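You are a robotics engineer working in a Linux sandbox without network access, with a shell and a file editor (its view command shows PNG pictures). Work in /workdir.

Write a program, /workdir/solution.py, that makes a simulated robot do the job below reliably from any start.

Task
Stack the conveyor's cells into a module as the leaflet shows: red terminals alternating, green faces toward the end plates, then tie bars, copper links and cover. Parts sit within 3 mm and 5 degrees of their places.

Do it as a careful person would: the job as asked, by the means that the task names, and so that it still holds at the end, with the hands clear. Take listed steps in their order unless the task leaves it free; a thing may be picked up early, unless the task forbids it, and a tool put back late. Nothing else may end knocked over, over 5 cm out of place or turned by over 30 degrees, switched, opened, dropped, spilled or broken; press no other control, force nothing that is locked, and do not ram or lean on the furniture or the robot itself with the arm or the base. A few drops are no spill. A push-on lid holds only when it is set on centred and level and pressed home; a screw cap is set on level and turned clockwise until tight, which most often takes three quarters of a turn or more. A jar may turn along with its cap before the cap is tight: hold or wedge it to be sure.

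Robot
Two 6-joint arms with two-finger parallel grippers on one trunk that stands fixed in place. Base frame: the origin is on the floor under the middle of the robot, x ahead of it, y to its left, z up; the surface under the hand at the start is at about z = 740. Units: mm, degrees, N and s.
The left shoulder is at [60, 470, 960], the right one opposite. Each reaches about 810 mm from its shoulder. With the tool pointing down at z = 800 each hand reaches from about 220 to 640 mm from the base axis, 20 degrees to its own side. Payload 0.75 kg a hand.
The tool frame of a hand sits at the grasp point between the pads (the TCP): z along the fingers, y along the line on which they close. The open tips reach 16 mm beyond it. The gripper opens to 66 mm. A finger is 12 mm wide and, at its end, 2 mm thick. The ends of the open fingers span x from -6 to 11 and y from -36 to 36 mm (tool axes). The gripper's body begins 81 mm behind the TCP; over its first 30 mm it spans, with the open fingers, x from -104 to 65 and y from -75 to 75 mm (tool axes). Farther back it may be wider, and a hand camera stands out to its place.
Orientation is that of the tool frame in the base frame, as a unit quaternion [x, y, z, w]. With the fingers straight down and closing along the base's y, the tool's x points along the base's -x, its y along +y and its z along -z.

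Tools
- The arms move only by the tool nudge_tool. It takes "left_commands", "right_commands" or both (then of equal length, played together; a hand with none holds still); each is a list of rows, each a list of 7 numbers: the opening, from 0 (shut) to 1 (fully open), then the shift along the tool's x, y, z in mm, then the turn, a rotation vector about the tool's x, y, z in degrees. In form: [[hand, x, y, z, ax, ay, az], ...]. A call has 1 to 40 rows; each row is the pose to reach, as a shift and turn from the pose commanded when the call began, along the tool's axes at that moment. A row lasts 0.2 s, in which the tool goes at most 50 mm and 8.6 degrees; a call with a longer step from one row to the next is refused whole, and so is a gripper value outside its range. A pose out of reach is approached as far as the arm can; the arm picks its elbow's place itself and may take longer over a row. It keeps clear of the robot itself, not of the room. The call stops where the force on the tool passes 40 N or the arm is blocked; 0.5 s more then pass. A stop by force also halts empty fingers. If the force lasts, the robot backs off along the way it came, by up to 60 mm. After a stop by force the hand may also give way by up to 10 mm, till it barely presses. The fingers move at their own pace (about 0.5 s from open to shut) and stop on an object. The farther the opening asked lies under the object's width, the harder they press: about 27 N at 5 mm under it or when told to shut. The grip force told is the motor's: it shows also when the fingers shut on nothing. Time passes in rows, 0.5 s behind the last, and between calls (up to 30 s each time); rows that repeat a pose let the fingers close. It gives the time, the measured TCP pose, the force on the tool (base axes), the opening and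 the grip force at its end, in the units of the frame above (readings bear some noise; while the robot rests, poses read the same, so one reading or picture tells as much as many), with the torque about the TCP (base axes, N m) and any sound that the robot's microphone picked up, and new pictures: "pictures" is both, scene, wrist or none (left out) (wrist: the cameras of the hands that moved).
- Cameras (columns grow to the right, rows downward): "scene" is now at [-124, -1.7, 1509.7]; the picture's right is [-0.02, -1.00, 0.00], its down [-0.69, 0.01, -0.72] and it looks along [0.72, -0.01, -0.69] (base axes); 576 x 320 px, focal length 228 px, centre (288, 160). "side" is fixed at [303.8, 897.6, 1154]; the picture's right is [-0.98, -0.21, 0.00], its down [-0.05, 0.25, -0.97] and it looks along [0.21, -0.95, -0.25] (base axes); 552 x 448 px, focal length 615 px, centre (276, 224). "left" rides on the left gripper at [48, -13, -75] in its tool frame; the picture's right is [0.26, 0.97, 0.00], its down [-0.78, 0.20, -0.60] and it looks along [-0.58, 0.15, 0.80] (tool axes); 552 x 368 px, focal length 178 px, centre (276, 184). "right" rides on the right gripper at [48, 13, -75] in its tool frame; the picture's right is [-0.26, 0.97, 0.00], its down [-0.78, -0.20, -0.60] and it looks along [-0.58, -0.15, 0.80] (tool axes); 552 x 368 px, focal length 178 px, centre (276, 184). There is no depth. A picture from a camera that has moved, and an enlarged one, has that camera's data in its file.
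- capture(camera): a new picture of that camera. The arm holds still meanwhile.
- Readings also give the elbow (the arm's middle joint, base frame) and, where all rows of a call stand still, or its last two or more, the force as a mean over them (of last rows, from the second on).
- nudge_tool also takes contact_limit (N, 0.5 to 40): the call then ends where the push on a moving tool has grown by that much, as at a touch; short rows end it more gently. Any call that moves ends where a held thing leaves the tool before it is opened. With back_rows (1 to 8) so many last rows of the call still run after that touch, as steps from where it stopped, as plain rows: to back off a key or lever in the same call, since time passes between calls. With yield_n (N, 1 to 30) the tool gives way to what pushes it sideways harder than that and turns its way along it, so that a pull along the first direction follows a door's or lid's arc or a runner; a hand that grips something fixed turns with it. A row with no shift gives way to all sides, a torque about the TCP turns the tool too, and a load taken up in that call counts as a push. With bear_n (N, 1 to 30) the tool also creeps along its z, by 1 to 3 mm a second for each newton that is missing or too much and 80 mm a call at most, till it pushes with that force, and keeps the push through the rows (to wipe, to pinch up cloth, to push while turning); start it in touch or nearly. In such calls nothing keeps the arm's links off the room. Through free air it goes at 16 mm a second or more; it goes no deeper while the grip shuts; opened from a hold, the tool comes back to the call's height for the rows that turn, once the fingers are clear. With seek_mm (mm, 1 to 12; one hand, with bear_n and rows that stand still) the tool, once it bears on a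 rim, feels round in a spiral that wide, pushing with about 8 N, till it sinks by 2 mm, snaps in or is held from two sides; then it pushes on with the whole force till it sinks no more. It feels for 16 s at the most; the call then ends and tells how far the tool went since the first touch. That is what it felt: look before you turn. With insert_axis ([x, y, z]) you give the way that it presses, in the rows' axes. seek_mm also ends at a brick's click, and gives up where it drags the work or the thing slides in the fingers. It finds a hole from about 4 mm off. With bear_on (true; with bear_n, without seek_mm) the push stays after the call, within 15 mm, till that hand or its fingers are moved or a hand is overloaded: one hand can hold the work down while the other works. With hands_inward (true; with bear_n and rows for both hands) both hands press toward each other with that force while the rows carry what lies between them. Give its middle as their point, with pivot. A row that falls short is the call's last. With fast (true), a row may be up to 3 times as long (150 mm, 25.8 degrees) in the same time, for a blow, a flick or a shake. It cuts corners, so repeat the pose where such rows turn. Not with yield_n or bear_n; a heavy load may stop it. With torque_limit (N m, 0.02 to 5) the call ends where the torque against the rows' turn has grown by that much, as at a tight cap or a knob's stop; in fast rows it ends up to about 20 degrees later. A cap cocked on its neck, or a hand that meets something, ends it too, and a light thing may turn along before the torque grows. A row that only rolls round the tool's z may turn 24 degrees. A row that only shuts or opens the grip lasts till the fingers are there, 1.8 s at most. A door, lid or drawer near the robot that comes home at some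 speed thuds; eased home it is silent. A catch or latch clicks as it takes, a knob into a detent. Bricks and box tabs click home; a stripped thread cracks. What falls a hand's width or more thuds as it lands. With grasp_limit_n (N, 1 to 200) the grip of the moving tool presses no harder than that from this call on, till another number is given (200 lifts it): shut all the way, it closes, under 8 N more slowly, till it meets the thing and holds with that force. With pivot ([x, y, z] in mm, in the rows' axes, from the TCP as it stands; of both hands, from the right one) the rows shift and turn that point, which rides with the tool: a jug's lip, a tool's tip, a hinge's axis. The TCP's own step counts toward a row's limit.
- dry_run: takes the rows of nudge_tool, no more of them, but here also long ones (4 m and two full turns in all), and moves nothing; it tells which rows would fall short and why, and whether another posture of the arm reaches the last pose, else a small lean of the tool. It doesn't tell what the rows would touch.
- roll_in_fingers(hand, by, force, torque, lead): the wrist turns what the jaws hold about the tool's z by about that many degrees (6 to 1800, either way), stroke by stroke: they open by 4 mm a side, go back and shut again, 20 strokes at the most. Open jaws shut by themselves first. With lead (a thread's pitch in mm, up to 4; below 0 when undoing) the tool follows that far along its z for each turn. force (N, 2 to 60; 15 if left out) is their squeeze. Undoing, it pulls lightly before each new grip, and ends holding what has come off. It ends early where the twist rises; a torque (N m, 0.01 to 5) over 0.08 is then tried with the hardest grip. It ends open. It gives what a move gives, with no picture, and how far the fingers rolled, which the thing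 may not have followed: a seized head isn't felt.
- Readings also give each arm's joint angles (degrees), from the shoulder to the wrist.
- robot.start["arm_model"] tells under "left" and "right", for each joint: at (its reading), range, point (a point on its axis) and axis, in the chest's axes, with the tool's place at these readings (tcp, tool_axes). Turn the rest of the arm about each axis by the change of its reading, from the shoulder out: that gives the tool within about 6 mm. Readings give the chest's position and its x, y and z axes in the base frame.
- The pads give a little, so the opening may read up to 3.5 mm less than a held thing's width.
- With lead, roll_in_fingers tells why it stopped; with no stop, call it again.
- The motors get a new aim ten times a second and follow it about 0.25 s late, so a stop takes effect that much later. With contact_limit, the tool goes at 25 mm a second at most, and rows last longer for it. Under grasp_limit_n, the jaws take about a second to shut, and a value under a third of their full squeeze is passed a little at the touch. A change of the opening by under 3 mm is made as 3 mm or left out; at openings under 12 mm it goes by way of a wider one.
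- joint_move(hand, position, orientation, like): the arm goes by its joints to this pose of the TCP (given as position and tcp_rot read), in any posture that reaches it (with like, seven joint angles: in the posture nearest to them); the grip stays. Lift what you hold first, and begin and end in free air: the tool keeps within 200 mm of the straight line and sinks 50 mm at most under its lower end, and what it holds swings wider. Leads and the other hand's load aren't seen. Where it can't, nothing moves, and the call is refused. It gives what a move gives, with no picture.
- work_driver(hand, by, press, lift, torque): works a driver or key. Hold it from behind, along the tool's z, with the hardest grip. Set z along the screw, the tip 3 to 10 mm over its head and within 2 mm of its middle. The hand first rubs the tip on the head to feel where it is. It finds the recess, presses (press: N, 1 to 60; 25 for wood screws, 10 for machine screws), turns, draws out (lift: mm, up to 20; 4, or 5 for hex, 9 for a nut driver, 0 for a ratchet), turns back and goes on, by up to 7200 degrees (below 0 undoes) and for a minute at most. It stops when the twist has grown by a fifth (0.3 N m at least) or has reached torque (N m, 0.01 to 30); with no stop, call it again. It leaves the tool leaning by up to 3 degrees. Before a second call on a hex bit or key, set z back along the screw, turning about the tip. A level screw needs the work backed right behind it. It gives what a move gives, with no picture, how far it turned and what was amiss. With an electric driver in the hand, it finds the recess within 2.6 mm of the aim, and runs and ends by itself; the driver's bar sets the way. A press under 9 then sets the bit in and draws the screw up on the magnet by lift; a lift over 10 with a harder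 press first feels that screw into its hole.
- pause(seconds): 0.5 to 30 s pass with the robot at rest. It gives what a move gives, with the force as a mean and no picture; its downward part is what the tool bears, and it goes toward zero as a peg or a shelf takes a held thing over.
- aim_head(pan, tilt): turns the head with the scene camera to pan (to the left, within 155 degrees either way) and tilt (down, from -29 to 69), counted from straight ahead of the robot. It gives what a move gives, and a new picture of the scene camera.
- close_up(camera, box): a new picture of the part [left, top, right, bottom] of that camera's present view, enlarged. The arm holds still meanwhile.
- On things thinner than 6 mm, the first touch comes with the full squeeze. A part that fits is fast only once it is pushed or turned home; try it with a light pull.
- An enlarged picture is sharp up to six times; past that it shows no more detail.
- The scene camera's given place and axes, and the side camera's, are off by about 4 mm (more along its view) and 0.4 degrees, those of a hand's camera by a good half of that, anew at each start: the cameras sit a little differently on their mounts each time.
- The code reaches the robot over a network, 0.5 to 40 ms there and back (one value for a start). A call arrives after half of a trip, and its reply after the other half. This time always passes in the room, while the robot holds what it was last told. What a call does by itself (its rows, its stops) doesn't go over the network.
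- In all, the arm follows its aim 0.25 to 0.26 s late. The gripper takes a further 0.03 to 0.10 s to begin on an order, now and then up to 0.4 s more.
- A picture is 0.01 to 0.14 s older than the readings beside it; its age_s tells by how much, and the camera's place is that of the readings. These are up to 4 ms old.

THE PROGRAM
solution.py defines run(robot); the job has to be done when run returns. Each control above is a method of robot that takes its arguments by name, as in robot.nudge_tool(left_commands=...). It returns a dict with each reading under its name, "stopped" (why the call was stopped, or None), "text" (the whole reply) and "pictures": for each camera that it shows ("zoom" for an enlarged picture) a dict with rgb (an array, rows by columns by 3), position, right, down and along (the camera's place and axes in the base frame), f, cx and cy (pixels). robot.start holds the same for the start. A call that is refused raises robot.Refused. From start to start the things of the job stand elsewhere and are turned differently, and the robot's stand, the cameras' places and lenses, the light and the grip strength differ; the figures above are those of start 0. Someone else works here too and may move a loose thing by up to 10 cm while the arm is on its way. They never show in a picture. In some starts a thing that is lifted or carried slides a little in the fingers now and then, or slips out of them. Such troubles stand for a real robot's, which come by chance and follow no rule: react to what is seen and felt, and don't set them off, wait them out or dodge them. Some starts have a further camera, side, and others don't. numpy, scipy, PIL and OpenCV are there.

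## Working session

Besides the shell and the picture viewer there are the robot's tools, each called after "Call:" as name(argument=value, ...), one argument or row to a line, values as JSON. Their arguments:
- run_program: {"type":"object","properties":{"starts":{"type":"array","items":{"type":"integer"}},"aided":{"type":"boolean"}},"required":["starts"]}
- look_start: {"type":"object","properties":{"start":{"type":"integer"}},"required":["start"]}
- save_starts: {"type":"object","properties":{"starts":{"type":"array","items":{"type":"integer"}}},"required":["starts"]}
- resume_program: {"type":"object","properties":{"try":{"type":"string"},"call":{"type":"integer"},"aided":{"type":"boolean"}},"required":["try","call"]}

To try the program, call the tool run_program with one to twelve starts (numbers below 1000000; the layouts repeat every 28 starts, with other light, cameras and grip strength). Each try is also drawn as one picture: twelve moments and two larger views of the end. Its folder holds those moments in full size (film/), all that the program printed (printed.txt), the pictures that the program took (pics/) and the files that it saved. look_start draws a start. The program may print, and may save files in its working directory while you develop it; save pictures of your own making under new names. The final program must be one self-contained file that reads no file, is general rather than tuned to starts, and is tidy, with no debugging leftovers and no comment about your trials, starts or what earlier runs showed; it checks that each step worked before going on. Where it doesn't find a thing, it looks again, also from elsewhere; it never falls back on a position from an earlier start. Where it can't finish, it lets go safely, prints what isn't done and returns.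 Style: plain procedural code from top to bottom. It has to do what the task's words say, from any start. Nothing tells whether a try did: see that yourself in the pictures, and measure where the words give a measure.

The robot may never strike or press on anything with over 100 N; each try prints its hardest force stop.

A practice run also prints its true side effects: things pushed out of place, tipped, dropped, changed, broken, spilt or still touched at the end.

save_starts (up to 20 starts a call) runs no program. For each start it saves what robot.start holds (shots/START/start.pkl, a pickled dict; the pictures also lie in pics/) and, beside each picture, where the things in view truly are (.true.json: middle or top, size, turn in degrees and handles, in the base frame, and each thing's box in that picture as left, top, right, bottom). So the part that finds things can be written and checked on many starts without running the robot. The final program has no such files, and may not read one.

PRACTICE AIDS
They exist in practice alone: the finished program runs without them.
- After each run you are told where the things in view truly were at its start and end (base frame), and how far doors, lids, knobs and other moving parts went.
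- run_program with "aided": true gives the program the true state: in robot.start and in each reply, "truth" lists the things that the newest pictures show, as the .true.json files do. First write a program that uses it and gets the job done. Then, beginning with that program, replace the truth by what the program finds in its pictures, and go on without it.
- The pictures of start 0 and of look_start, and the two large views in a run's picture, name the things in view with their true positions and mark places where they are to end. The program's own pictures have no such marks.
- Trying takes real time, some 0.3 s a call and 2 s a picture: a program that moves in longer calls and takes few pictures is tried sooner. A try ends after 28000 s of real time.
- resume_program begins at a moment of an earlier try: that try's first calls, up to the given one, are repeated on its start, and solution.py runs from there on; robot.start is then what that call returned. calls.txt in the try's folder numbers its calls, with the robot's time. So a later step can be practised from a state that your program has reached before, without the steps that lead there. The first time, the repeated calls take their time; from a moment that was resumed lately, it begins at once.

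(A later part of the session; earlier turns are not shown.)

```bash
cd /workdir && cat hand.py
```

```text
from plan import *

def level_under(job, T):
    """The height of what carries a part at this place: the conveyor, the stack, the fixture's floor, the cover's glass or the table."""
    x, y, _ = apply(inv(job.base.pose), T[:3, 3])
    if ((job.conveyor[0, :2] < (x, y)) & ((x, y) < job.conveyor[1, :2])).all():
        return BELT
    if abs(x) < 75 and -PLATE_Y - 9 < y < (min(len(job.stack), 10) - 5) * PITCH:
        return TABLE + FLOOR + 95
    on_glass = any((np.abs(apply(inv(cover.pose), T[:3, 3])[:2]) < COVER.body[-1, 1, :2]).all() for cover in loose(job, COVER))
    return TABLE + FLOOR * (on_glass or abs(x) < 75 and -145 < y < 175)

def loose(job, kind):
    return [thing for thing in job.things if thing.kind is kind and not thing.fixed]

def lose(job, thing):
    print('LOST', thing.kind.name, thing.pose[:3, 3])  #dbg
    job.things, job.lost, job.searched = apart_from(job.things, thing), apart_from(job.lost, thing) + [thing], False

def sight(job, arm, thing):
    """Measures a loose thing by the hand's camera. If it is not where it was thought to be, it is lost."""
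    pic = wrist_picture(job, arm, outline(thing), 35)
    cov = doubt(pic, thing.pose) + (spread(4, 3) if lean_of(thing.pose) > 1 else spread((3, 3, 1), 0.3, 3))
    T, share, _ = best_fit([pic], looks(thing.kind, thing.pose, thing.green), thing.pose, cov, solids(apart_from(job.things, thing)))
    print('  sight', round(share, 2), difference(T, thing.pose))  #dbg
    if share <= max(thing.kind.share, 0.55):
        job.misses.append(part(thing.kind, thing.pose))
        lose(job, thing)
        raise Mishap(f'the {thing.kind.name} is no longer there')
    thing.pose = T if lean_of(T) > 2 else upright(T, T[2, 3])

def play_in_grip(arm, *sizes):
    """Covariance of a held thing's pose, from how far it may shift along the tool's axes and turn about them at the pads.
    It may also slide down, and stay askew if it was taken so."""
    T = tool(arm)
    A = lever(arm.held.pose[:3, 3] - apply(T, (0, 0, 12))) @ np.kron(np.eye(2), T[:3, :3])
    return A @ np.diag(np.square(sizes)) @ A.T + spread((0, 0, 3), 0, 0.6 * min(arm.grasp.yaw, 15))

def sight_held(job, arm, pic):
    """Measures how the held thing lies in the fingers; if that agrees with how it was gripped, both count. Tells whether it was found."""
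    thing, gripped = arm.held, tool(arm) @ arm.gripped
    cov, others = play_in_grip(arm, 2, 1, 2, 0.3, 2.5, 1.2), solids(apart_from(job.things, thing))
    T, share, information = best_fit([pic], looks(thing.kind, gripped), gripped, cov, others)
    for drop in np.arange(0, max(overlap(thing.kind, inv(arm.grip)) - 12, 1), 10):
        if share < 0.72:
            wide = play_in_grip(arm, 6, 2, 6, 1, 12, 4)
            wider = best_fit([pic], looks(thing.kind, gripped), lifted(thing.pose, -drop), wide, others, 12)
            if wider[1] > share + 0.08:
                (T, share, information), cov = wider, wide
    if share < 0.8 * thing.kind.share:
        print('  held not seen', round(share, 2), arm.gap)  #dbg
        return False
    kept = play_in_grip(arm, 0.8, 1.5, 0.8, 0.4, 0.4, 1.8)
    miss, precision = difference(T, gripped), np.linalg.inv(2 * np.linalg.inv(information + np.linalg.inv(cov)) + kept)
    print('  held', round(share, 2), difference(inv(tool(arm)) @ T, arm.gripped), np.sqrt(np.diag(np.linalg.inv(information + np.linalg.inv(cov)))), round(miss @ precision @ miss), arm.gap)  #dbg
    if miss @ precision @ miss < 20:
        T = moved(gripped, kept @ precision @ miss)
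    else:
        arm.gripped = inv(tool(arm)) @ T
    thing.pose, arm.grip = T, inv(tool(arm)) @ T
    return True

def sight_module(job, arm, mates, points):
    """Finds the module by the hand's camera, which corrects the arm's place, and then each of the mates in it."""
    pic, fixed = wrist_picture(job, arm, points, 25), [thing for thing in job.things if thing.fixed]
    origin = job.base.pose
    T, share, information = best_fit([pic], group(fixed, origin), origin, doubt(pic, origin), solids(apart_from(job.things, *fixed)))
    print('  module', round(share, 2), difference(T, origin), np.sqrt(np.diag(np.linalg.inv(information + np.linalg.inv(doubt(pic, origin))))))  #dbg
    if share > 0.4:
        pic['pose'], arm.offset = origin @ inv(T) @ pic['pose'], origin @ inv(T) @ arm.offset
        note(job, job.reply)
    for mate in mates:
        T, share, _ = fit([pic], mate.kind, mate.pose, spread((0.5, 0.5, 0.2), 0.3), solids(apart_from(job.things, mate)))
        print('  mate', round(share, 2), difference(T, mate.pose))  #dbg
        if share > 0.4:
            mate.pose = T
    return pic

def sink(job, arm, depth, wiggle=0):
    """Lowers the tool by the shoulder alone, which keeps it best in line. Tells how far it fell short.
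    With a wiggle, the wrist circles and the tool rolls to and fro by so many degrees, so that a caught end finds its way in."""
    height, step = tool(arm)[2, 3], np.eye(6)[1] * depth / -slopes(arm)[2, 1]
    rows = np.arange(1, 31 if wiggle else 5)
    swell = np.interp(rows, (0, 4, 8, 24, 30), (0, 0, 1, 1, 0)) * (wiggle > 0)
    waves = np.sin(2 * np.pi * (rows[:, None] / (6, 6, 6, 8, 8, 5) + (0, 0, 0, 0, 0.25, 0))) * (0, 0, 0, 0.65, 0.75, wiggle + PLAY[5])
    path = centres(arm, arm.q + np.outer(np.minimum(rows / (0.75 * len(rows)), 1), step))
    send(job, arm, np.vstack([path + np.sign(step) * PLAY + swell[:, None] * waves, path[-1]]))
    print('  sink', round(depth, 1), round(height - tool(arm)[2, 3], 1))  #dbg
    return depth - height + tool(arm)[2, 3]

def lower(job, arm, goal):
    """Brings the held thing down till it stands; on the conveyor it tries to either side of a rail. Tells whether it came to the goal's height."""
    in_lane = abs(goal[2, 3] - BELT) < 5

    def height():
        return arm.held.pose[2, 3] - goal[2, 3]
    for shift in (0, -3.5, 3.5)[:3 if in_lane else 1]:
        aim, stalls = goal @ pose(shift * Y) @ inv(arm.grip), 0
        if shift:
            glide(job, arm, lifted(tool(arm), 8), lifted(aim, 14), speed=50, learn=False)
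        glide(job, arm, lifted(aim, 5))
        hunt(job, arm, lifted(aim, 4), goal[:3, 3], (1.5, 5, 2, 1, 1, 1) if goal[2, 3] > BELT - 5 else (5, 5, 2, 1, 1, 3), 4)
        for _ in range(5):
            stalls += sink(job, arm, np.clip(height(), 1, 12) + 3) > 1.5
            if stalls > (height() > 4):
                break
        print('  set', difference(arm.held.pose, goal))  #dbg
        if not 4.5 < height() < 12:
            break
    return height() < 7

def let_go(job, arm, gap, distance):
    """Opens the fingers and draws them off. As they slide along a cell that stands on edge, they let it down toward its foot."""
    free = lifted(tool(arm), 20)
    if arm.held and arm.held.kind is CELL and not slipped(arm):
        free = rising(CELL, tool(arm) @ arm.grip)[5] @ backed(inv(arm.grip), overlap(CELL, inv(arm.grip)) - 7)
    arm.held = None
    set_gap(job, arm, gap)
    glide(job, arm, free, backed(free, distance), speed=70, learn=False)

def leave(job, arm, goal):
    """Lowers the held thing onto a spot close below and lets it go. A spot that proves to be taken is shunned from then on."""
    thing = arm.held
    if not lower(job, arm, goal):
        job.furniture.append((goal, np.array([((-10, -10, 0), (10, 10, thing.pose[2, 3] - goal[2, 3]))])))
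        glide(job, arm, lifted(tool(arm), 20), learn=False)
        raise Mishap('the spot is taken')
    thing.pose = upright(thing.pose, goal[2, 3])
    thing.stops.append(thing.pose)
    let_go(job, arm, arm.grasp.gap, 30)

def convey(job, arm, T, high=90):
    """Carries the held thing to where the tool is at T. A cell is looked at on the way, as it can slide far without leaving the fingers;
    one that has slid to the ground, or swung out of sight, is left there."""
    thing, grip, (room, legs) = arm.held, arm.grip, way_to(job, arm, T, high)

    def watch(q):
        if not sight_held(job, arm, wrist_picture(job, arm, outline(thing))):
            lose(job, thing)
            let_go(job, arm, arm.grasp.gap, 30)
            raise Mishap(f'the {thing.kind.name} has swung round in the fingers')
        drop = (apply(tool(arm, q) @ grip, thing.kind.boxes[0]) - apply(thing.pose, thing.kind.boxes[0]))[:, 2].max()
        print('  watch %.1f %.1f' % (drop, (tool(arm, q) - tool(arm))[2, 3]), thing.pose[:3, 3])  #dbg
        if drop > np.clip(room - 4, 8, 16):
            below = upright(thing.pose, level_under(job, thing.pose))
            if (thing.pose - below)[2, 3] < 4 and lean_of(thing.pose) < 6:
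                leave(job, arm, below)
            raise Mishap(f'the {thing.kind.name} hangs too low')
    follow(job, arm, legs, 110, watch=watch if thing.kind is CELL else None)

def give_up(job, arm):
    """Stands the hand's thing on whatever is below, unless it has slipped out already, and leaves it to be looked for."""
    thing = arm.held
    lose(job, thing)
    if not slipped(arm):
        attempt(lower, job, arm, upright(thing.pose, level_under(job, thing.pose)))
    let_go(job, arm, arm.grasp.width + thing.kind.ease, 30)

def pinch(job, arm, thing, grasp):
    """Brings the open fingers round a thing and shuts them."""
    arm.opening, expected, depth = grasp.gap / 66, thing.pose, max(overlap(thing.kind, grasp.hold) - 2, 25)
    travel(job, arm, backed(thing.pose @ grasp.reach, depth + 25))
    sight(job, arm, thing)
    need((np.abs(difference(thing.pose, expected)) < 10).all(), f'the {thing.kind.name} stands otherwise than thought')
    goal = thing.pose @ grasp.reach
    tips = apply(goal, (0, 0, 12))
    try:
        glide(job, arm, backed(goal, depth), backed(goal, 4))
        hunt(job, arm, backed(goal, 4), tips, (1.5, 1.5, 3, 1.5, 1.5, 1.5), 6)
        need(hunt(job, arm, goal, tips, (1.5, 1.5, 0.8, 1.5, 1.5, 1.5)) < 5, 'something is in the way of the fingers')
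    except Mishap:
        lose(job, thing)
        glide(job, arm, backed(tool(arm), depth + 25), learn=False)
        raise
    set_gap(job, arm, 0)

def lift(job, arm, thing, grasp, grip):
    """Lifts a pinched thing a little, which should lie at `grip` in the tool's frame."""
    arm.held, arm.grasp, arm.source, arm.grip, arm.gripped = thing, grasp, thing.pose, grip, grip
    need(not slipped(arm), 'the fingers have shut on nothing')
    glide(job, arm, lifted(tool(arm), 25), speed=60)
    if not sight_held(job, arm, wrist_picture(job, arm, outline(thing))):
        give_up(job, arm)
        raise Mishap(f'the {thing.kind.name} does not lie rightly in the fingers')
    if overlap(thing.kind, inv(arm.grip)) < overlap(thing.kind, inv(grip)) - 12:
        leave(job, arm, arm.source)
        raise Mishap(f'the {thing.kind.name} has slid in the fingers')

def take(job, arm, thing, grasp):
    pinch(job, arm, thing, grasp)
    miss = difference(inv(tool(arm)) @ thing.pose @ grasp.reach, pose())
    print('  gap', arm.gap, job.reply[arm.name + '_finger_force'], miss)  #dbg
    lift(job, arm, thing, grasp, moved(pose(), miss * (1, 0, 1, 0, 1, 0)) @ inv(grasp.hold))

def steady(job, arm, cell, grasp):
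    """Brings a cell that is pinched by a stud to stand upright between two rails of the conveyor or across them, since it topples off a single one."""
    arm.held, arm.grasp = cell, grasp
    arm.grip = arm.gripped = inv(tool(arm)) @ cell.pose
    for _ in range(4):
        sink(job, arm, 9)
        need(sight_held(job, arm, wrist_picture(job, arm, outline(cell))), 'the cell is not seen in the fingers')
        leaning = abs(cell.pose[2, 1]) > 0.1
        goal = rising(CELL, cell.pose)[-1] if leaning else athwart(job, arm)
        print('  steady', cell.pose[:3, 3], cell.pose[2, :2], cell.pose[0, 0], difference(goal, cell.pose), arm.gap)  #dbg
        if not leaning and (cell.pose[2, 3] < BELT + 4 or stretch(goal, cell.pose) < 12):
            break
        glide(job, arm, lifted(tool(arm), 4), *lifted(goal, (4, 0)) @ inv(arm.grip), speed=40, learn=False)

def tip_up(job, arm, thing, grasp, slip):
    need(arm.gap > grasp.width - 3, 'the fingers have shut on nothing')
    stages = rising(thing.kind, thing.pose)
    poses, thing.pose = swing(stages, grasp.hold, slip), stages[-1]
    glide(job, arm, *poses[1:], speed=50, learn=False)
    hunt(job, arm, poses[-1], apply(poses[-1], (0, 0, 12)), (2, 2, 1.5, 3, 3, 3), 4)
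    print('  swung', arm.gap)  #dbg
    if thing.kind is CELL and level_under(job, thing.pose) == BELT:
        steady(job, arm, thing, grasp)

def stand_up(job, arm, thing, grasp, slip):
    """Tips a toppled thing back onto its foot. A plate is then lifted by its lug; a cell is left to be looked for."""
    pinch(job, arm, thing, grasp)
    print('  gap', arm.gap, difference(tool(arm), thing.pose @ grasp.hold))  #dbg
    job.misses.append(part(thing.kind, thing.pose))
    if attempt(tip_up, job, arm, thing, grasp, slip) and thing.kind is PLATE:
        lift(job, arm, thing, grasp, inv(tool(arm)) @ thing.pose)
    else:
        arm.held = None
        lose(job, thing)
        let_go(job, arm, grasp.gap, 30)

def set_down(job, arm, goal, dragged=False):
    """Stands the held thing on a free spot."""
    thing = arm.held
    if dragged:
        follow(job, arm, [slide(arm, arm.q, goal)], 50, learn=False)
        print('  slid', difference(thing.pose, goal), job.reply[arm.name + '_force'])  #dbg
    else:
        convey(job, arm, lifted(goal, 20) @ inv(arm.grip))
    sight_held(job, arm, wrist_picture(job, arm, outline(thing)))
    leave(job, arm, goal)

def mated(slot, seat, play):
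    """A seat that follows the pins, studs or lugs of its mates as they were last seen, but for the play on them."""
    if not slot.mates:
        return seat
    a, b = np.array([apply(mate.pose @ inv(mate.home), point) for mate, point in zip(slot.mates, slot.points)])
    swing = np.cross(unit(slot.points[1] - slot.points[0]), unit(b - a))[2]
    shift = ((a + b) / 2 - np.mean(slot.points, 0))[:2]
    return moved(seat, np.r_[shift - np.clip(shift, -play, play), 0, 0, 0, np.degrees(swing)])

def elbow_room(neighbour, along):
    """How far beyond its seat a cell is set down, as it slides toward its neighbour when it is let go."""
    return np.clip(0.7 - 0.5 * (neighbour.pose - neighbour.home)[:3, 3] @ along, -0.8, 1.4)

def inspect(job, arm, things):
    """Measures parts that stand in the module against the fixture, or against the full stack. Tells whether the first was found."""
    origin, fixed = job.base.pose, [job.base] + (job.stack if len(job.stack) >= 10 else [])
    pic = wrist_picture(job, arm, np.vstack([outline(job.base), outline(things[0])]), 5)
    T, share, information = best_fit([pic], group(fixed, origin), origin, doubt(pic, origin), solids(apart_from(job.things, *fixed)))
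    pic['pose'], shares = origin @ inv(T) @ pic['pose'], []
    print('  base', round(share, 2), difference(T, origin), np.sqrt(np.diag(np.linalg.inv(information + np.linalg.inv(doubt(pic, T))))))  #dbg
    for thing in things:
        T, share, _ = best_fit([pic], looks(thing.kind, thing.pose), thing.pose, spread((1.5, 1.5, 0.1), 0.05, 1), solids(apart_from(job.things, thing)))
        print('  RESULT' if thing is things[0] else '    other', thing.kind.name, round(share, 2), difference(T, thing.home)[[0, 1, 5]])  #dbg
        shares.append(share)
        if share > 0.45:
            thing.pose = T
    return shares[0] > 0.45

def insert(job, arm, slot, seat):
    """Brings the held thing over its seat, lowers it till it has entered, centres it there and leaves it."""
    thing, along = arm.held, job.base.pose[:3, 1]
    side, top = 4 * along * (thing.kind is CELL), slot.entries[0]
    if thing.kind is CELL:
        seat = pose(along * elbow_room(job.stack[-1], along)) @ seat

    def goal(rise, shift=0, play=0):
        return pose(rise * Z + shift) @ mated(slot, seat, play) @ inv(arm.grip)

    def above(rise):
        return (tool(arm) - goal(rise))[2, 3]

    def poised(T):
        """The pose from which the shoulder alone lowers the tool to T."""
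        need(strain(reading_for(arm, T)) < 4, f'as the {thing.kind.name} lies in the fingers, its seat is out of reach')
        return tool(arm, reading_for(arm, T) + np.eye(6)[1] * 2 / slopes(arm)[2, 1])

    def look():
        points = [outline(thing), apply(seat, thing.kind.edges[::5, :3])] + [outline(job.base)] * (len(job.stack) < 2)
        pic = sight_module(job, arm, slot.mates, np.vstack(points))
        need(sight_held(job, arm, pic), f'the {thing.kind.name} is not seen in the fingers')

    def higher_end():
        ends = np.outer((-1, 1), X) * thing.kind.boxes[0, 1, 0]
        return (apply(thing.pose, ends) - apply(seat, ends))[:, 2].max()

    def ceiling(entry, margin):
        q = reading_for(arm, goal(entry + 2))
        return q[1] - margin if too_heavy(q, load(arm) + 1) else 90

    def enter(entry, again):
        mouth, depth = seat[:3, 3] + entry * Z, min(entry - 2, 7)
        glide(job, arm, goal(entry + 4, side), speed=50, learn=not again, high=ceiling(entry, 0.7))
        for _ in range(3):
            aim = poised(goal(entry, side))
            before = reading_for(arm, aim)
            hunt(job, arm, aim, mouth, slot.tolerance, 8)
            look()
            if np.linalg.norm(difference(poised(goal(entry, side)), tool(arm, before))[:3]) < 1.5:
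                break
        hunt(job, arm, poised(goal(entry, side)), mouth, slot.tolerance)
        print('  before', difference(thing.pose, lifted(mated(slot, seat, 0), entry)), arm.q)  #dbg
        sink(job, arm, above(entry - depth), np.degrees(2.5 / thing.kind.edges[:, 0].max()) * (again or thing.kind is PLATE))
        if thing.kind is PLATE:
            look()
        print('  entered', difference(thing.pose, lifted(mated(slot, seat, 0), entry)), higher_end() - entry)  #dbg
        return above(entry) < -0.5 * depth and (thing.kind is not PLATE or higher_end() < entry - 4)

    def centre():
        for rise in np.arange(2.5, above(0) - 2.5, 11)[::-1]:
            glide(job, arm, goal(rise), speed=40, learn=False)
            if above(rise) > 6:
                print('  JAM', rise, above(rise))  #dbg
                look()
                return False
        push = 0
        for count in range(3 + (thing.kind is CELL)):
            hunt(job, arm, poised(goal(0, push, 0.6)), seat[:3, 3], slot.centring, 5)
            sink(job, arm, above(0) + 2.5)
            look()
            miss = difference(thing.pose, mated(slot, seat, 0.6))
            print('  down', miss)  #dbg
            if np.linalg.norm(miss[:2] / slot.centring[:2]) < 2.2:
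                break
            push = -side / 4 * min(count * miss[:3] @ along, 5)
        return higher_end() < 5.5
    convey(job, arm, goal(top + 14, slot.aside * along), ceiling(top, 2))
    look()
    if slot.aside:
        glide(job, arm, goal(top + 14, side), high=ceiling(top, 0.7))
    for entry in slot.entries:
        if not any(enter(entry, count > 0) and (entry > slot.entries[-1] or centre()) for count in range(6)):
            glide(job, arm, goal(top + 4, side), speed=40, learn=False)
            raise Mishap(f'the {thing.kind.name} does not go in')
    thing.pose = thing.home = min(slot.homes, key=lambda home: np.abs(home - seat).sum())
    let_go(job, arm, arm.grasp.width + thing.kind.ease, 90)
```

```bash
cd /workdir && cat plan.py
```

```text
from move import *
CORNER, GRID, MARGINS, CLEARANCE = np.array([0, -1100]), (1000, 1900), (1, 6, 18), 23

def grasps(width, room, low, across=0, leans=45, rolls=(0,), yaws=(0,), shift=0, seats=True, price=0):
    """For each hold on a part, with the fingertips down to `low`, the ways to take it. The tool comes to `reach` in the part's frame;
    if that is askew, the part turns in line with the pads as they shut, which gives `hold`. The first way is the straight one."""
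    for flip, lean in product((0, 180), np.arange(-leans, leans + 1, 7.5)):
        R = turn(across * Z) @ turn(lean * Y) @ turn(flip * Z) @ DOWN
        touch = shift * X + Z * (low + 6.4 * abs(R[2, 0]) - 4 * R[2, 2])
        hold = pose(touch - R @ (0, 0, 12), R)
        slant = np.degrees(np.arccos(-(R @ MOUNT['left'][:3, 2])[2]))
        cost = price + (lean / 30) ** 2 + (slant / 50) ** 4 + abs(shift) / 10
        yield [SimpleNamespace(reach=pose(touch, turn((yaw + across) * Z) @ turn(roll * X) @ turn(-across * Z)) @ pose(-touch) @ hold, hold=hold, width=width,
                               gap=room + (width + 13 * np.sin(np.radians(abs(yaw)))) / np.cos(np.radians(yaw)), seats=seats,
                               yaw=abs(yaw), cost=cost + (roll / 5) ** 2 + (yaw / (5 if across else 8)) ** 2) for roll, yaw in product(rolls, yaws)]

def meets(kind, points, margin):
    return ((points[:, None] > kind.body[:, 0] - margin) & (points[:, None] < kind.body[:, 1] + margin)).all(2).any()

def overlap(kind, hold):
    """How far the fingertips reach below a part's top."""
    return kind.body[:, 1, 2].max() - apply(hold, (0, 0, 16))[2]

def equip(kind, weight, ease, *sets, hinges=()):
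    """Gives a kind its weight in N, how far the fingers open to leave it in its seat, its holds, those ways to take it
    on which neither the open fingers nor the hand meet it, and the pinches by which it is stood up again if it has toppled."""
    kind.weight, kind.ease, kind.holds, kind.grasps = weight, ease, [], []
    kind.hinges = [SimpleNamespace(**vars(ways[0]), index=~index) for index, ways in enumerate(ways for group in hinges for ways in group)]
    for straight_way, *others in (ways for group in sets for ways in group):
        if not meets(kind, apply(straight_way.hold, shell(HAND_BOXES[:3], 8)), 5):
            for way in [straight_way] + [way for way in others if not meets(kind, apply(way.reach, finger_points(way.gap)), 0.5)]:
                way.index = len(kind.holds)
                kind.grasps.append(way)
            kind.holds.append(straight_way)

ROLLS, YAWS = (0, -5, 5, -10, 10), (0, -10, 10, -20, 20, -30, 30, -40, 40, -50, 50)
equip(CELL, 7.3, 4.5, *(grasps(26.5, 18, low, leans=60, rolls=ROLLS, yaws=YAWS[:5], price=price) for low, price in ((42, 0), (50, 1), (60, 2.5), (76, 5))),
      hinges=[grasps(5.8, 14, 96, 90, 75, shift=x) for x in (-56, 56)])
equip(PLATE, 4.7, 10, grasps(8, 20, 100, leans=60, rolls=YAWS[:5], yaws=YAWS[:9]), grasps(22, 11.5, 109, 90, 75, seats=False), hinges=[grasps(22, 11.5, 107, 90, 75)])
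equip(BAR, 1, 9, grasps(16, 12, 3.5, yaws=YAWS[:5]))
equip(LINK, 0.1, 7, grasps(20, 12, 1.2, yaws=YAWS[:3]), grasps(10, 12, 2.4, 90, 30, seats=False))
equip(COVER, 1.5, 14, grasps(18.4, 20, 24.5, rolls=ROLLS, yaws=YAWS[:7]),
      *(grasps(18.4, 14, 24.5, leans=52.5, rolls=ROLLS[:1] + ROLLS[3:], yaws=YAWS, shift=shift, seats=False) for shift in (-28, 28)))

def relief(job, things):
    """Height maps of the things and the furniture, one for each of MARGINS by which they are widened."""
    blocks = [(T, box) for T, boxes in [(thing.pose, thing.kind.body) for thing in things] + job.furniture for box in boxes]
    blocks = [apply(T, list(product(*box.T))) for T, box in blocks]
    height = np.full(GRID, TABLE, np.float32)
    for corners in sorted(blocks, key=lambda corners: corners[:, 2].max()):
        cv2.fillConvexPoly(height, cv2.convexHull(np.rint(corners[:, :2] - CORNER)[:, ::-1].astype(np.int32)), corners[:, 2].max())
    return [cv2.dilate(height, np.ones((2 * margin + 1,) * 2)) for margin in MARGINS]

def headroom(height, poses, points):
    """For each pose, how far the points in its frame stay above a height map."""
    room = np.zeros(len(poses))
    for k in range(0, len(poses), 500):
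        x, y, z = (poses[k:k + 500, :3] @ np.c_[points, np.ones(len(points))].T).transpose(1, 0, 2)
        room[k:k + 500] = (z - height[np.clip(x - CORNER[0] + 0.5, 0, GRID[0] - 1).astype(int), np.clip(y - CORNER[1] + 0.5, 0, GRID[1] - 1).astype(int)]).min(1)
    return room

def backed(T, distance):
    """Tool poses drawn back, midway between straight up and along the fingers."""
    return pose(distance * unit(Z - T[..., :3, 2])) @ T

def trouble(arm, poses, gaps, ground, rise=25):
    """How awkward tool poses, and a rise from them, are for want of reach and room; infinite where they are impossible."""
    worst = np.maximum(strain(reading_for(arm, poses)), strain(reading_for(arm, lifted(poses, rise))))
    cost = np.where(worst < 0, (np.clip(worst + 14, 0, 14) / 11) ** 2, np.inf)
    for gap in set(gaps):
        fingers = finger_points(gap)
        for points, margin, needed, price in (HAND_POINTS, 1, 5, np.inf), (HAND_POINTS, 2, 15, 1), (fingers, 0, -1.5, np.inf), (fingers, 0, 0.3, 4), (fingers, 1, 0.3, 1):
            index = np.flatnonzero((cost < np.inf) & (gaps == gap))
            room = headroom(ground[margin], poses[index], points)
            if price == np.inf:
                room = np.minimum(room, headroom(ground[margin], backed(poses[index], 35), points))
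            cost[index[room < needed]] += price
    return cost

def exposure(job, points):
    """Above 0 for points near the table's front edge, over which a part that topples may fall."""
    return np.maximum(job.table[0, 0] + 90 - apply(inv(job.base.pose), points)[..., 0], 0) / 30

def spots(job, thing, ground):
    """Free places where a thing can be set down for a new grip; for want of any, those just beside its own."""
    lo, hi = job.table
    poses = np.array([job.base.pose @ pose((x, y, 0), turn(yaw * Z)) for x in np.arange(-179, hi[0], 20) for y in np.arange(lo[1], hi[1], 30)
                      for yaw in range(0, 360, 30)])
    ends = thing.kind.edges[:, :2].max(0) + 4
    foot = shell([((*-ends, 0), (*ends, 0))], 16)
    local = (inv(job.base.pose) @ poses)[:, :2] @ np.c_[foot, np.ones(len(foot))].T
    on_table, on_floor = ((local.min(2) > lo) & (local.max(2) < hi)).all(1), (np.abs(local - [[0], [15]]).max(2) < (74, 155)).all(1)
    poses = np.concatenate([poses[on_table], lifted(poses[on_floor], FLOOR)])
    poses = poses[headroom(ground[2], poses, foot) > -1]
    if not len(poses):
        poses = pose(turn(np.outer(range(0, 360, 20), Z)) @ (40 * X)) @ upright(thing.pose, TABLE)
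        poses = poses[headroom(ground[1], poses, foot) > -1]
    if thing.kind is CELL:
        poses = np.concatenate([poses, job.lanes[headroom(ground[1], job.lanes, foot) > -30]])
    return poses[np.linalg.norm(poses[:, :2, 3] - thing.pose[:2, 3], axis=1) > 30]

def column(arm, q, low, capped):
    """Readings from q straight up, as far as they go. The shoulder angle stays over `low`; if capped, it does not grow."""
    foot, path = arm.grip if arm.held else pose(), [q]
    for T in lifted(tool(arm, q), np.arange(12, 330, 12)):
        q = posture(arm, T, low, q[1] if capped else 90)
        if np.linalg.norm((tool(arm, q) @ foot - T @ foot)[:3, 3]) > 12 + len(path):
            break
        path.append(q)

def crossing(arm, a, b, timing):
    """A way between two readings on which the tool turns about the vertical, in the part of the way given by `timing`;
    failing that, the plain one by the joints."""
    shares = np.linspace(0, 1, int(np.abs(b - a).max() / 2) + 8)
    plain, shares = a + np.outer(shares, b - a), np.interp(shares, timing, (0, 1))
    T = chain(arm.name, plain)
    change = T[-1, :3, :3] @ T[0, :3, :3].T
    yaw = np.degrees(np.arctan2(change[1, 0] - change[0, 1], change[0, 0] + change[1, 1]))
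    for yaw in (yaw, yaw - np.copysign(360, yaw)):
        R = turn(np.outer(shares, yaw * Z)) @ turn(np.outer(shares, rotvec(turn(-yaw * Z) @ change))) @ T[0, :3, :3]
        path = joints(arm.name, pose(T[:, :3, 3] + 200 * (R - T[:, :3, :3])[:, :, 2], R))
        if np.abs(np.diff(path, axis=0)).max() < 20 and np.abs(path).max() < 171:
            return np.clip(path, LOWEST - 3, HIGHEST + 3)
    return plain

def tucks(arm, q):
    """Ways to swing the tool round the wrist till the shoulder can raise the arm again."""
    T = chain(arm.name, q)
    wrist = apply(T, (0, 0, -200))
    for side in (-1, 1):
        path = joints(arm.name, pose(wrist, turn(np.outer(np.arange(0, 150, 3), side * Z))) @ pose(-wrist) @ T)
        path = path[:np.argmin(too_heavy(path, load(arm) + 1)) + 1]
        if len(path) > 1 and strain(path).max() < 2 and np.abs(np.diff(path, axis=0)).max() < 20:
            yield path

def bulk(arm):
    """Points on the hand and on what it holds."""
    return np.vstack([HAND_POINTS, finger_points(arm.gap)[::2]] + ([apply(arm.grip, shell(arm.held.kind.body, 20))] if arm.held else []))

def corners(arm, poses):
    """Where two opposite corners of the held thing, or of the fingers, lie in plan at tool poses."""
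    ends = apply(arm.grip, arm.held.kind.body[0]) if arm.held else np.outer((-30, 30), Y)
    return poses[..., :2, :] @ np.c_[ends, (1, 1)].T

def apart(a, b):
    return np.linalg.norm(a - b, axis=-2).max(-1)

def clearance(arm, poses, ground, every=1):
    """The headroom of the hand and its load along paths of poses. At their ends, where they are slow, the first of two height maps counts."""
    places, points = corners(arm, poses), bulk(arm)[::every]
    slow = np.minimum(apart(places, places[..., :1, :, :]), apart(places, places[..., -1:, :, :])) < 14
    room = np.zeros(slow.shape)
    room[slow], room[~slow] = headroom(ground[0], poses[slow], points), headroom(ground[1], poses[~slow], points)
    return room

def uphill(paths, weight):
    """By how many degrees paths of readings would have the shoulder rise where it is too weak for that."""
    heavy = too_heavy(paths, weight)
    return (np.maximum(-np.diff(paths[..., 1]), 0) * (heavy[..., :-1] | heavy[..., 1:])).sum(-1)

def bent(job, arm, path, ground, weight):
    """A level path bent sideways and turned on the way, so that it leads round what stands high and keeps off the table's edge.
    The bends are found by sampling."""
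    shares, draws = np.linspace(0, 1, 40), np.random.default_rng(3).normal(size=(12, 120, 4, 3))
    T = tool(arm, np.transpose([np.interp(shares, np.linspace(0, 1, len(path)), angles) for angles in path.T]))
    blend = np.transpose([np.interp(shares, (0, 0.1, 0.35, 0.65, 0.9, 1), knot) for knot in np.eye(6)[1:-1]])
    feet, best = (T @ arm.grip)[:, :3, 3], np.array([np.full((4, 3), size) for size in (-45, 0, 45)])
    for draw in draws:
        bends = np.concatenate([best, best.mean(0) + (best.std(0) + 3) * draw])
        steps = blend @ bends
        poses = pose(feet + steps * (1, 1, 0), turn((steps[..., 2:] * Z).reshape(-1, 3)).reshape(*steps.shape, 3)) @ pose(-feet) @ T
        paths, places = reading_for(arm, poses.reshape(-1, 4, 4)).reshape(len(bends), -1, 6), corners(arm, poses)
        faults = np.maximum(strain(paths) - max(strain(path).max(), -2), 0).sum(1) + np.maximum(np.abs(np.diff(paths, axis=1)) - 12, 0).sum((1, 2))
        costs = np.clip(CLEARANCE - clearance(arm, poses, ground, 4), 0, 30).sum(1) + 10 * faults + 30 * uphill(paths, weight)
        costs += (apart(places[:, 1:], places[:, :-1]) ** 2).sum(1) / 100 + (exposure(job, (poses @ arm.grip)[..., :3, 3]) ** 2).sum(1) / 2
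        best = bends[np.argsort(costs)[:12]]
    return paths[costs.argmin()]

def route(job, arm, start, end, ground, weight, timing=(0, 1), bend=False):
    """The lowest way up, level over two height maps and down between two readings: the room that it leaves, and its legs."""
    heavy = too_heavy(np.array([start, end]), weight)
    low, tuck = start[1] if heavy[0] else -90, heavy[0] and end[1] < start[1] - 1
    columns = [column(arm, start, low, heavy.any()), column(arm, end, -90, heavy[1]) if tuck else column(arm, end, low, heavy.any())]
    heights, best = [np.maximum.accumulate(tool(arm, path)[:, 2, 3]) for path in columns], (-np.inf, None)
    for level in np.arange(min(h[0] for h in heights), max(h[-1] for h in heights) + 20, 20):
        up, down = (path[:np.searchsorted(h, level - 1) + 1] for path, h in zip(columns, heights))
        for aside in tucks(arm, up[-1]) if tuck else [up[-1:]]:
            overs = [crossing(arm, aside[-1], down[-1], timing)]
            if bend and clearance(arm, tool(arm, overs[0][[0, -1]]), ground).min() > CLEARANCE - 2:
                overs.append(bent(job, arm, overs[0], ground, weight))
            for over in overs:
                room = clearance(arm, tool(arm, np.vstack([aside, over])), ground).min()
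                if room > best[0] + 1 and best[0] < CLEARANCE - 2 and uphill(over, weight) < 1 and np.abs(np.diff(over, axis=0)).max() < 20 and strain(over).max() < 4:
                    best = room, [up, aside, over, down[::-1]]
        if best[0] > CLEARANCE - 2:
            break
    return best

def route_cost(job, arm, start, end, ground, weight):
    """What a route costs for its want of room and, with a part that can topple, for its length and for how high it has to start."""
    room, legs = route(job, arm, start, end, ground, weight)
    if room < 8:
        return np.inf
    return max(CLEARANCE - 4 - room, 0) + bool(arm.held.kind.hinges) * (len(legs[2]) / 60 + max((tool(arm, legs[2][0]) @ arm.grip)[2, 3] - BELT - 70, 0) / 40)

def stretch(A, B):
    """How far the ends of a cell-sized part go between poses."""
    turned = np.arccos(np.clip((A[..., :3, 0] * B[..., :3, 0]).sum(-1), -1, 1))
    return np.linalg.norm((A - B)[..., :2, 3], axis=-1) + 75 * turned

def dipped(arm, legs, ground):
    """A route let down to the height maps on either side of its highest point, so that what slips has not far to fall:
    the room that it leaves, and its legs."""
    flat, ends = np.vstack(legs), np.cumsum([len(leg) for leg in legs])
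    poses, over = tool(arm, flat), slice(ends[0], ends[2])
    levels, places = poses[:, 2, 3], corners(arm, poses)
    run = np.r_[0, np.cumsum(apart(places[1:], places[:-1]))]
    needed = np.r_[levels[0], np.zeros(len(flat) - 2), levels[-1]]
    needed[over] = levels[over] - clearance(arm, poses[over], ground) + CLEARANCE
    hump = np.minimum(np.maximum.accumulate(needed), np.maximum.accumulate(needed[::-1])[::-1])
    hump = (hump - np.maximum(np.abs(run - run[:, None]) - 10, 0)).max(1)
    crest = np.where(np.arange(len(flat)) <= needed.argmax(), needed.argmax(), -1)
    poses = pose(np.outer(np.minimum(hump - levels, 0), Z)) @ poses
    path = through(arm, flat[0], poses[1:], np.where(too_heavy(flat, load(arm) + 1), flat[:, 1], 90)[crest[1:]])
    sound = np.abs(np.diff(path, axis=0)).max() < 20 and np.abs(path[-1] - flat[-1]).max() < 2
    return clearance(arm, tool(arm, path[over]), ground).min() if sound else -np.inf, np.split(path, ends[:-1])

def hazard(job, arm, room, legs):
    """How risky a laden route is, by its want of room and by how far the load would fall, the more so near the table's edge."""
    feet = (tool(arm, np.vstack([paced(arm, leg, 100) for leg in legs])) @ arm.grip)[:, :3, 3]
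    return np.sum((feet[:, 2] - TABLE) * (1 + exposure(job, feet))) / 100 + 5 * max(CLEARANCE - 4 - room, 0)

def slide(arm, start, goal):
    """Readings on which the held thing is drawn to a goal just over what it stands on. Where the shoulder is too weak for that,
    the thing touches down and so relieves it."""
    A = tool(arm, start)
    step = difference(lifted(goal, 10) @ inv(arm.grip), A)
    return np.array([posture(arm, moved(A, share * step), -90, 90) for share in np.linspace(0, 1, int(np.linalg.norm(step[:3]) / 12) + 3)])

def free_slide(arm, path, level, height):
    """Whether the held thing stays upright on a path, and would meet nothing there that is higher than a lane's rails."""
    poses = tool(arm, path[2:])
    feet = poses @ arm.grip
    return feet[:, 2, 2].min() > 0.997 and headroom(height, pose(np.outer(level + 9 - feet[:, 2, 3], Z)) @ poses, bulk(arm)).min() > 0

def rate(arm, places, holds, gaps, ground, weight, rise=25):
    """For each place and hold: the trouble, the shoulder's angle, and the least angle at which a way from there may end."""
    poses = (places[:, None] @ np.array([hold.hold for hold in holds])).reshape(-1, 4, 4)
    q = reading_for(arm, lifted(poses, 10))
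    least = np.where(too_heavy(q, weight), q[:, 1] + 2, -99)
    return np.reshape([trouble(arm, poses, np.tile(gaps, len(places)), ground, rise), q[:, 1], least], (3, len(places), -1))

def cheapest(targets, least):
    """For each hold and each of its least angles, the lowest cost among the rated targets with so large an angle."""
    costs = []
    for (cost, angle, _), bounds in zip(targets.transpose(2, 0, 1), least.T):
        order = np.argsort(-angle)
        costs.append(np.minimum.accumulate(np.r_[np.inf, cost[order]])[np.searchsorted(-angle[order], -bounds)])
    return np.transpose(costs)

def rising(kind, T):
    """The poses through which a part that leans or lies is tipped back onto its foot."""
    angle = np.degrees(np.arctan2(*T[2, 1:3]))
    foot = T @ inv(tipped(kind, pose(), angle))
    return np.array([tipped(kind, foot, part) for part in np.linspace(angle, 0, 10)])

def swing(stages, hold, slip):
    """The tool's poses for the stages of a rising thing, which meanwhile turns between the pads by `slip` degrees."""
    touch = apply(hold, (0, 0, 12))
    return stages @ pose(touch, turn(np.outer(np.linspace(0, slip, len(stages)), X))) @ pose(-touch) @ hold

def plan_rise(job, thing):
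    """The easiest way to stand a toppled thing up again, as a leg of a plan."""
    stages, best, ground = rising(thing.kind, thing.pose), SimpleNamespace(cost=np.inf), relief(job, apart_from(job.things, thing))
    crowded = headroom(ground[0], stages[-1:], shell(thing.kind.body, 12))[0] < -30
    for arm, way, slip in product(job.arms, thing.kind.hinges, range(-60, 61, 15)):
        poses = swing(stages, way.hold, slip)
        q = reading_for(arm, poses)
        if strain(q).max() < 0 and np.abs(np.diff(q, axis=0)).max() < 40 and poses[-1, 2, 2] < -0.25:
            cost = 8 + 20 * crowded + trouble(arm, lifted(poses, 3), np.full(len(poses), way.gap), ground).max() + (slip / 30) ** 2 + poses[0, 2, 2] * 2 + 2
            cost += 10 * (too_heavy(q[1:], thing.kind.weight / 2) & (np.diff(q[:, 1]) < 0)).mean() + 3 * thing.failures.count((arm.name, way.index))
            if cost < best.cost:
                best = SimpleNamespace(cost=cost, arm=arm, grasp=way, goal=stages[-1], last=False, slip=slip)
    return best

def athwart(job, arm):
    """Where a cell that is pinched at one end best stands across the conveyor's rails, when it is swung about its other end."""
    T, hold, ground = upright(arm.held.pose, BELT + 8), inv(arm.grip), relief(job, apart_from(job.things, arm.held))
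    end, choices = np.sign(hold[0, 3]) * X, []
    for side in (-1, 1):
        stands = T @ pose(-74 * end, turn(np.outer(np.arange(0, 30, 2), side * Z))) @ pose(74 * end)
        free = headroom(ground[1], stands, np.outer(np.arange(0, 75, 10), end) + 13 * side * np.cross(Z, end)) > -8
        free &= trouble(arm, stands @ hold, np.full(len(stands), arm.grasp.gap), ground, 8) < np.inf
        choices += [T, *stands[np.logical_and.accumulate(free)]]
    local, (near, far) = inv(job.base.pose) @ choices, job.conveyor[:, 0] + (48, -48)
    overhang = np.abs(local[:, 0, 3] - local[:, 0, 3].clip(near, far))
    return choices[np.argmax(np.minimum(np.abs(local[:, 0, 0]), 0.36) - overhang / 50 - stretch(np.array(choices), T) / 1000)]

def plan(job, thing, slot, things, later=(), shunned=()):
    """The cheapest way of a thing among the things to a slot, by up to three stops where it is gripped anew.
    With things that come `later`, it makes a stop before they come, which keeps out of what is `shunned`.
    Gives the first leg: the whole cost, the arm, the grasp, where the thing goes, and whether that is its seat."""
    ground = relief(job, apart_from(things, thing))
    coming = relief(job, apart_from(things, thing) + later) if later else ground
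    ways, holds, weight, source, starts = thing.kind.grasps, thing.kind.holds, thing.kind.weight + 0.5, thing.pose, []
    for arm in job.arms:
        if arm.held is thing:
            holds = holds + [SimpleNamespace(**{**vars(arm.grasp), 'hold': inv(arm.grip), 'index': len(holds)})]
            source, starts = arm.source, [(arm, holds[-1], 0, arm.q, holds[-1].hold)]
            break
        reaches = thing.pose @ np.array([way.reach for way in ways])
        costs = trouble(arm, reaches, np.array([way.gap for way in ways]), ground)
        costs += 6 * (headroom(ground[0], reaches @ np.linalg.inv([way.hold for way in ways]), shell(thing.kind.body, 25)) < -35)
        costs += [4 + way.cost + 2 * thing.failures.count((arm.name, way.index)) for way in ways]
        starts += [(arm, way, cost, q, way.hold) for way, cost, q in zip(ways, costs, reading_for(arm, reaches)) if cost < np.inf]

    def first_leg(places, targets, last):
        along, across, up = np.abs(apply(inv(source), places[:, :3, 3])).T
        drags = np.where((along < 260) & (across < (6 if source[2, 3] > BELT - 5 else 120)) & (up < 3) & (not last), 3 + across / 30, np.inf)
        legs, best = [], SimpleNamespace(cost=np.inf)
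        for arm, way, cost, q, hold in starts:
            total, angle, _ = targets[arm is job.arms[1]][:, :, way.index]
            extras, total = [0], total + stretch(places, thing.pose) / (40 if arm.held is thing else 300) * (not last)
            if too_heavy(q, weight):
                in_line = places[:, :3, 0] @ (source @ way.reach @ inv(hold))[:3, 0] > 0.9
                extras = q[1] / 30 + 14 * (angle < q[1] + 2), np.where(in_line, drags, np.inf)
            for dragged, costs in enumerate(cost + total + extra for extra in extras):
                legs += [(costs[k], arm, way, q, hold, places[k], dragged) for k in np.argsort(costs)[:max(12, 200 // len(starts)):4] if costs[k] < np.inf]
        for cost, arm, way, q, hold, place, dragged in sorted(legs, key=lambda leg: leg[0])[:80]:
            if cost > best.cost - 0.5:
                break
            laden = SimpleNamespace(**{**vars(arm), 'held': thing, 'grip': inv(hold), 'gap': way.width})
            if not dragged:
                cost += route_cost(job, laden, q, reading_for(arm, lifted(place, 25) @ hold), ground[1:], weight)
            if cost < best.cost and (not dragged or free_slide(laden, slide(laden, q, place), place[2, 3], ground[1])):
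                best = SimpleNamespace(cost=cost, arm=arm, grasp=way, goal=place, last=last, dragged=dragged, task=(slot, things, later, shunned))
        return best
    prices, gaps, eased = np.transpose([(hold.cost, hold.gap, hold.width + thing.kind.ease) for hold in holds])
    seating = [rate(arm, slot.seats, holds, eased, coming, weight, max(25, *slot.entries)) for arm in job.arms]
    for rated in seating:
        rated[0] = 1.5 * rated[0] + np.where([hold.seats for hold in holds], prices, np.inf) + np.arange(len(slot.seats))[:, None] * 0.3 * (thing.kind is CELL)
    best = SimpleNamespace(cost=np.inf) if later else first_leg(slot.seats, seating, True)
    if best.cost > 9 and starts and len(stops := spots(job, thing, coming)):
        there, targets = [rate(arm, stops, holds, gaps, coming, weight) for arm in job.arms], seating
        detours = (stretch(stops[:, None], slot.homes).min(1) - stretch(thing.pose, slot.homes).min()) / 300 + exposure(job, stops[:, :3, 3]) ** 2
        detours += sum(1.5 + 6 * (stretch(stops, former) < 60) for former in thing.stops)
        for _ in range(3):
            rest = np.min([(rated[0] + 4 + prices + cheapest(aims, rated[2])).min(1) for rated, aims in zip(there, targets)], 0)
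            onward = [np.stack([rated[0] + (rest + detours)[:, None], *rated[1:]]) for rated in there]
            targets = [np.concatenate(both, 1) for both in zip(seating, onward)]
        free = headroom(relief(job, list(shunned))[0], stops, thing.kind.edges[::10, :3]) > -60
        best = min(best, first_leg(stops[free], [rated[:, free] for rated in onward], False), key=lambda leg: leg.cost)
    return best

def way_to(job, arm, T, high=90):
    """The route of the hand and what it holds up, over everything and down to T: the room that it leaves, and its legs."""
    low = arm.q[1] if too_heavy(arm.q, load(arm)) and reading_for(arm, T)[1] > arm.q[1] - 4 else -90
    end, maps = posture(arm, T, low, max(low, high)), relief(job, apart_from(job.things, arm.held))
    tall = bool(arm.held and arm.held.kind.hinges)
    for ground in maps[1:], maps[1:2] * 2:
        ways = [route(job, arm, arm.q, end, ground, load(arm), timing, tall) for timing in ((0, 1), (0, 0.45), (0.45, 1))[:1 + 2 * tall]]
        if max(room for room, _ in ways) > 0:
            break
    ways = [way for way in ways if way[0] > -5]
    need(ways, 'there is no free way for the hand')
    if tall:
        ways += [dipped(arm, legs, ground) for _, legs in ways]
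        print('  routes', [(round(r), round(hazard(job, arm, r, l))) if r > -99 else None for r, l in ways])  #dbg
        ways.sort(key=lambda way: hazard(job, arm, *way))
    room, legs = ways[0]; print('  travel', arm.name, round(room, 0), np.array([legs[0][0], legs[2][0], legs[2][-1], legs[3][-1]])[:, [1, 2, 4]].round().tolist(), 'TUCK' * (len(legs[1]) > 1))  #dbg
    return ways[0]

def travel(job, arm, T):
    if arm.adrift and not arm.held:
        glide(job, arm, lifted(tool(arm), 40))
        jump(job, arm, arm.q)
    follow(job, arm, way_to(job, arm, T)[1], 200)

def park_pose(arm):
    return pose((200, -740 * SIDE[arm.name], 1080), DOWN)

def park(job, arm):
    if not arm.parked:
        arm.offset = pose()
        travel(job, arm, park_pose(arm))
        arm.parked = True

def make_room(job, arm):
    """Gets the other arm out of the way."""
    park(job, *apart_from(job.arms, arm))
```

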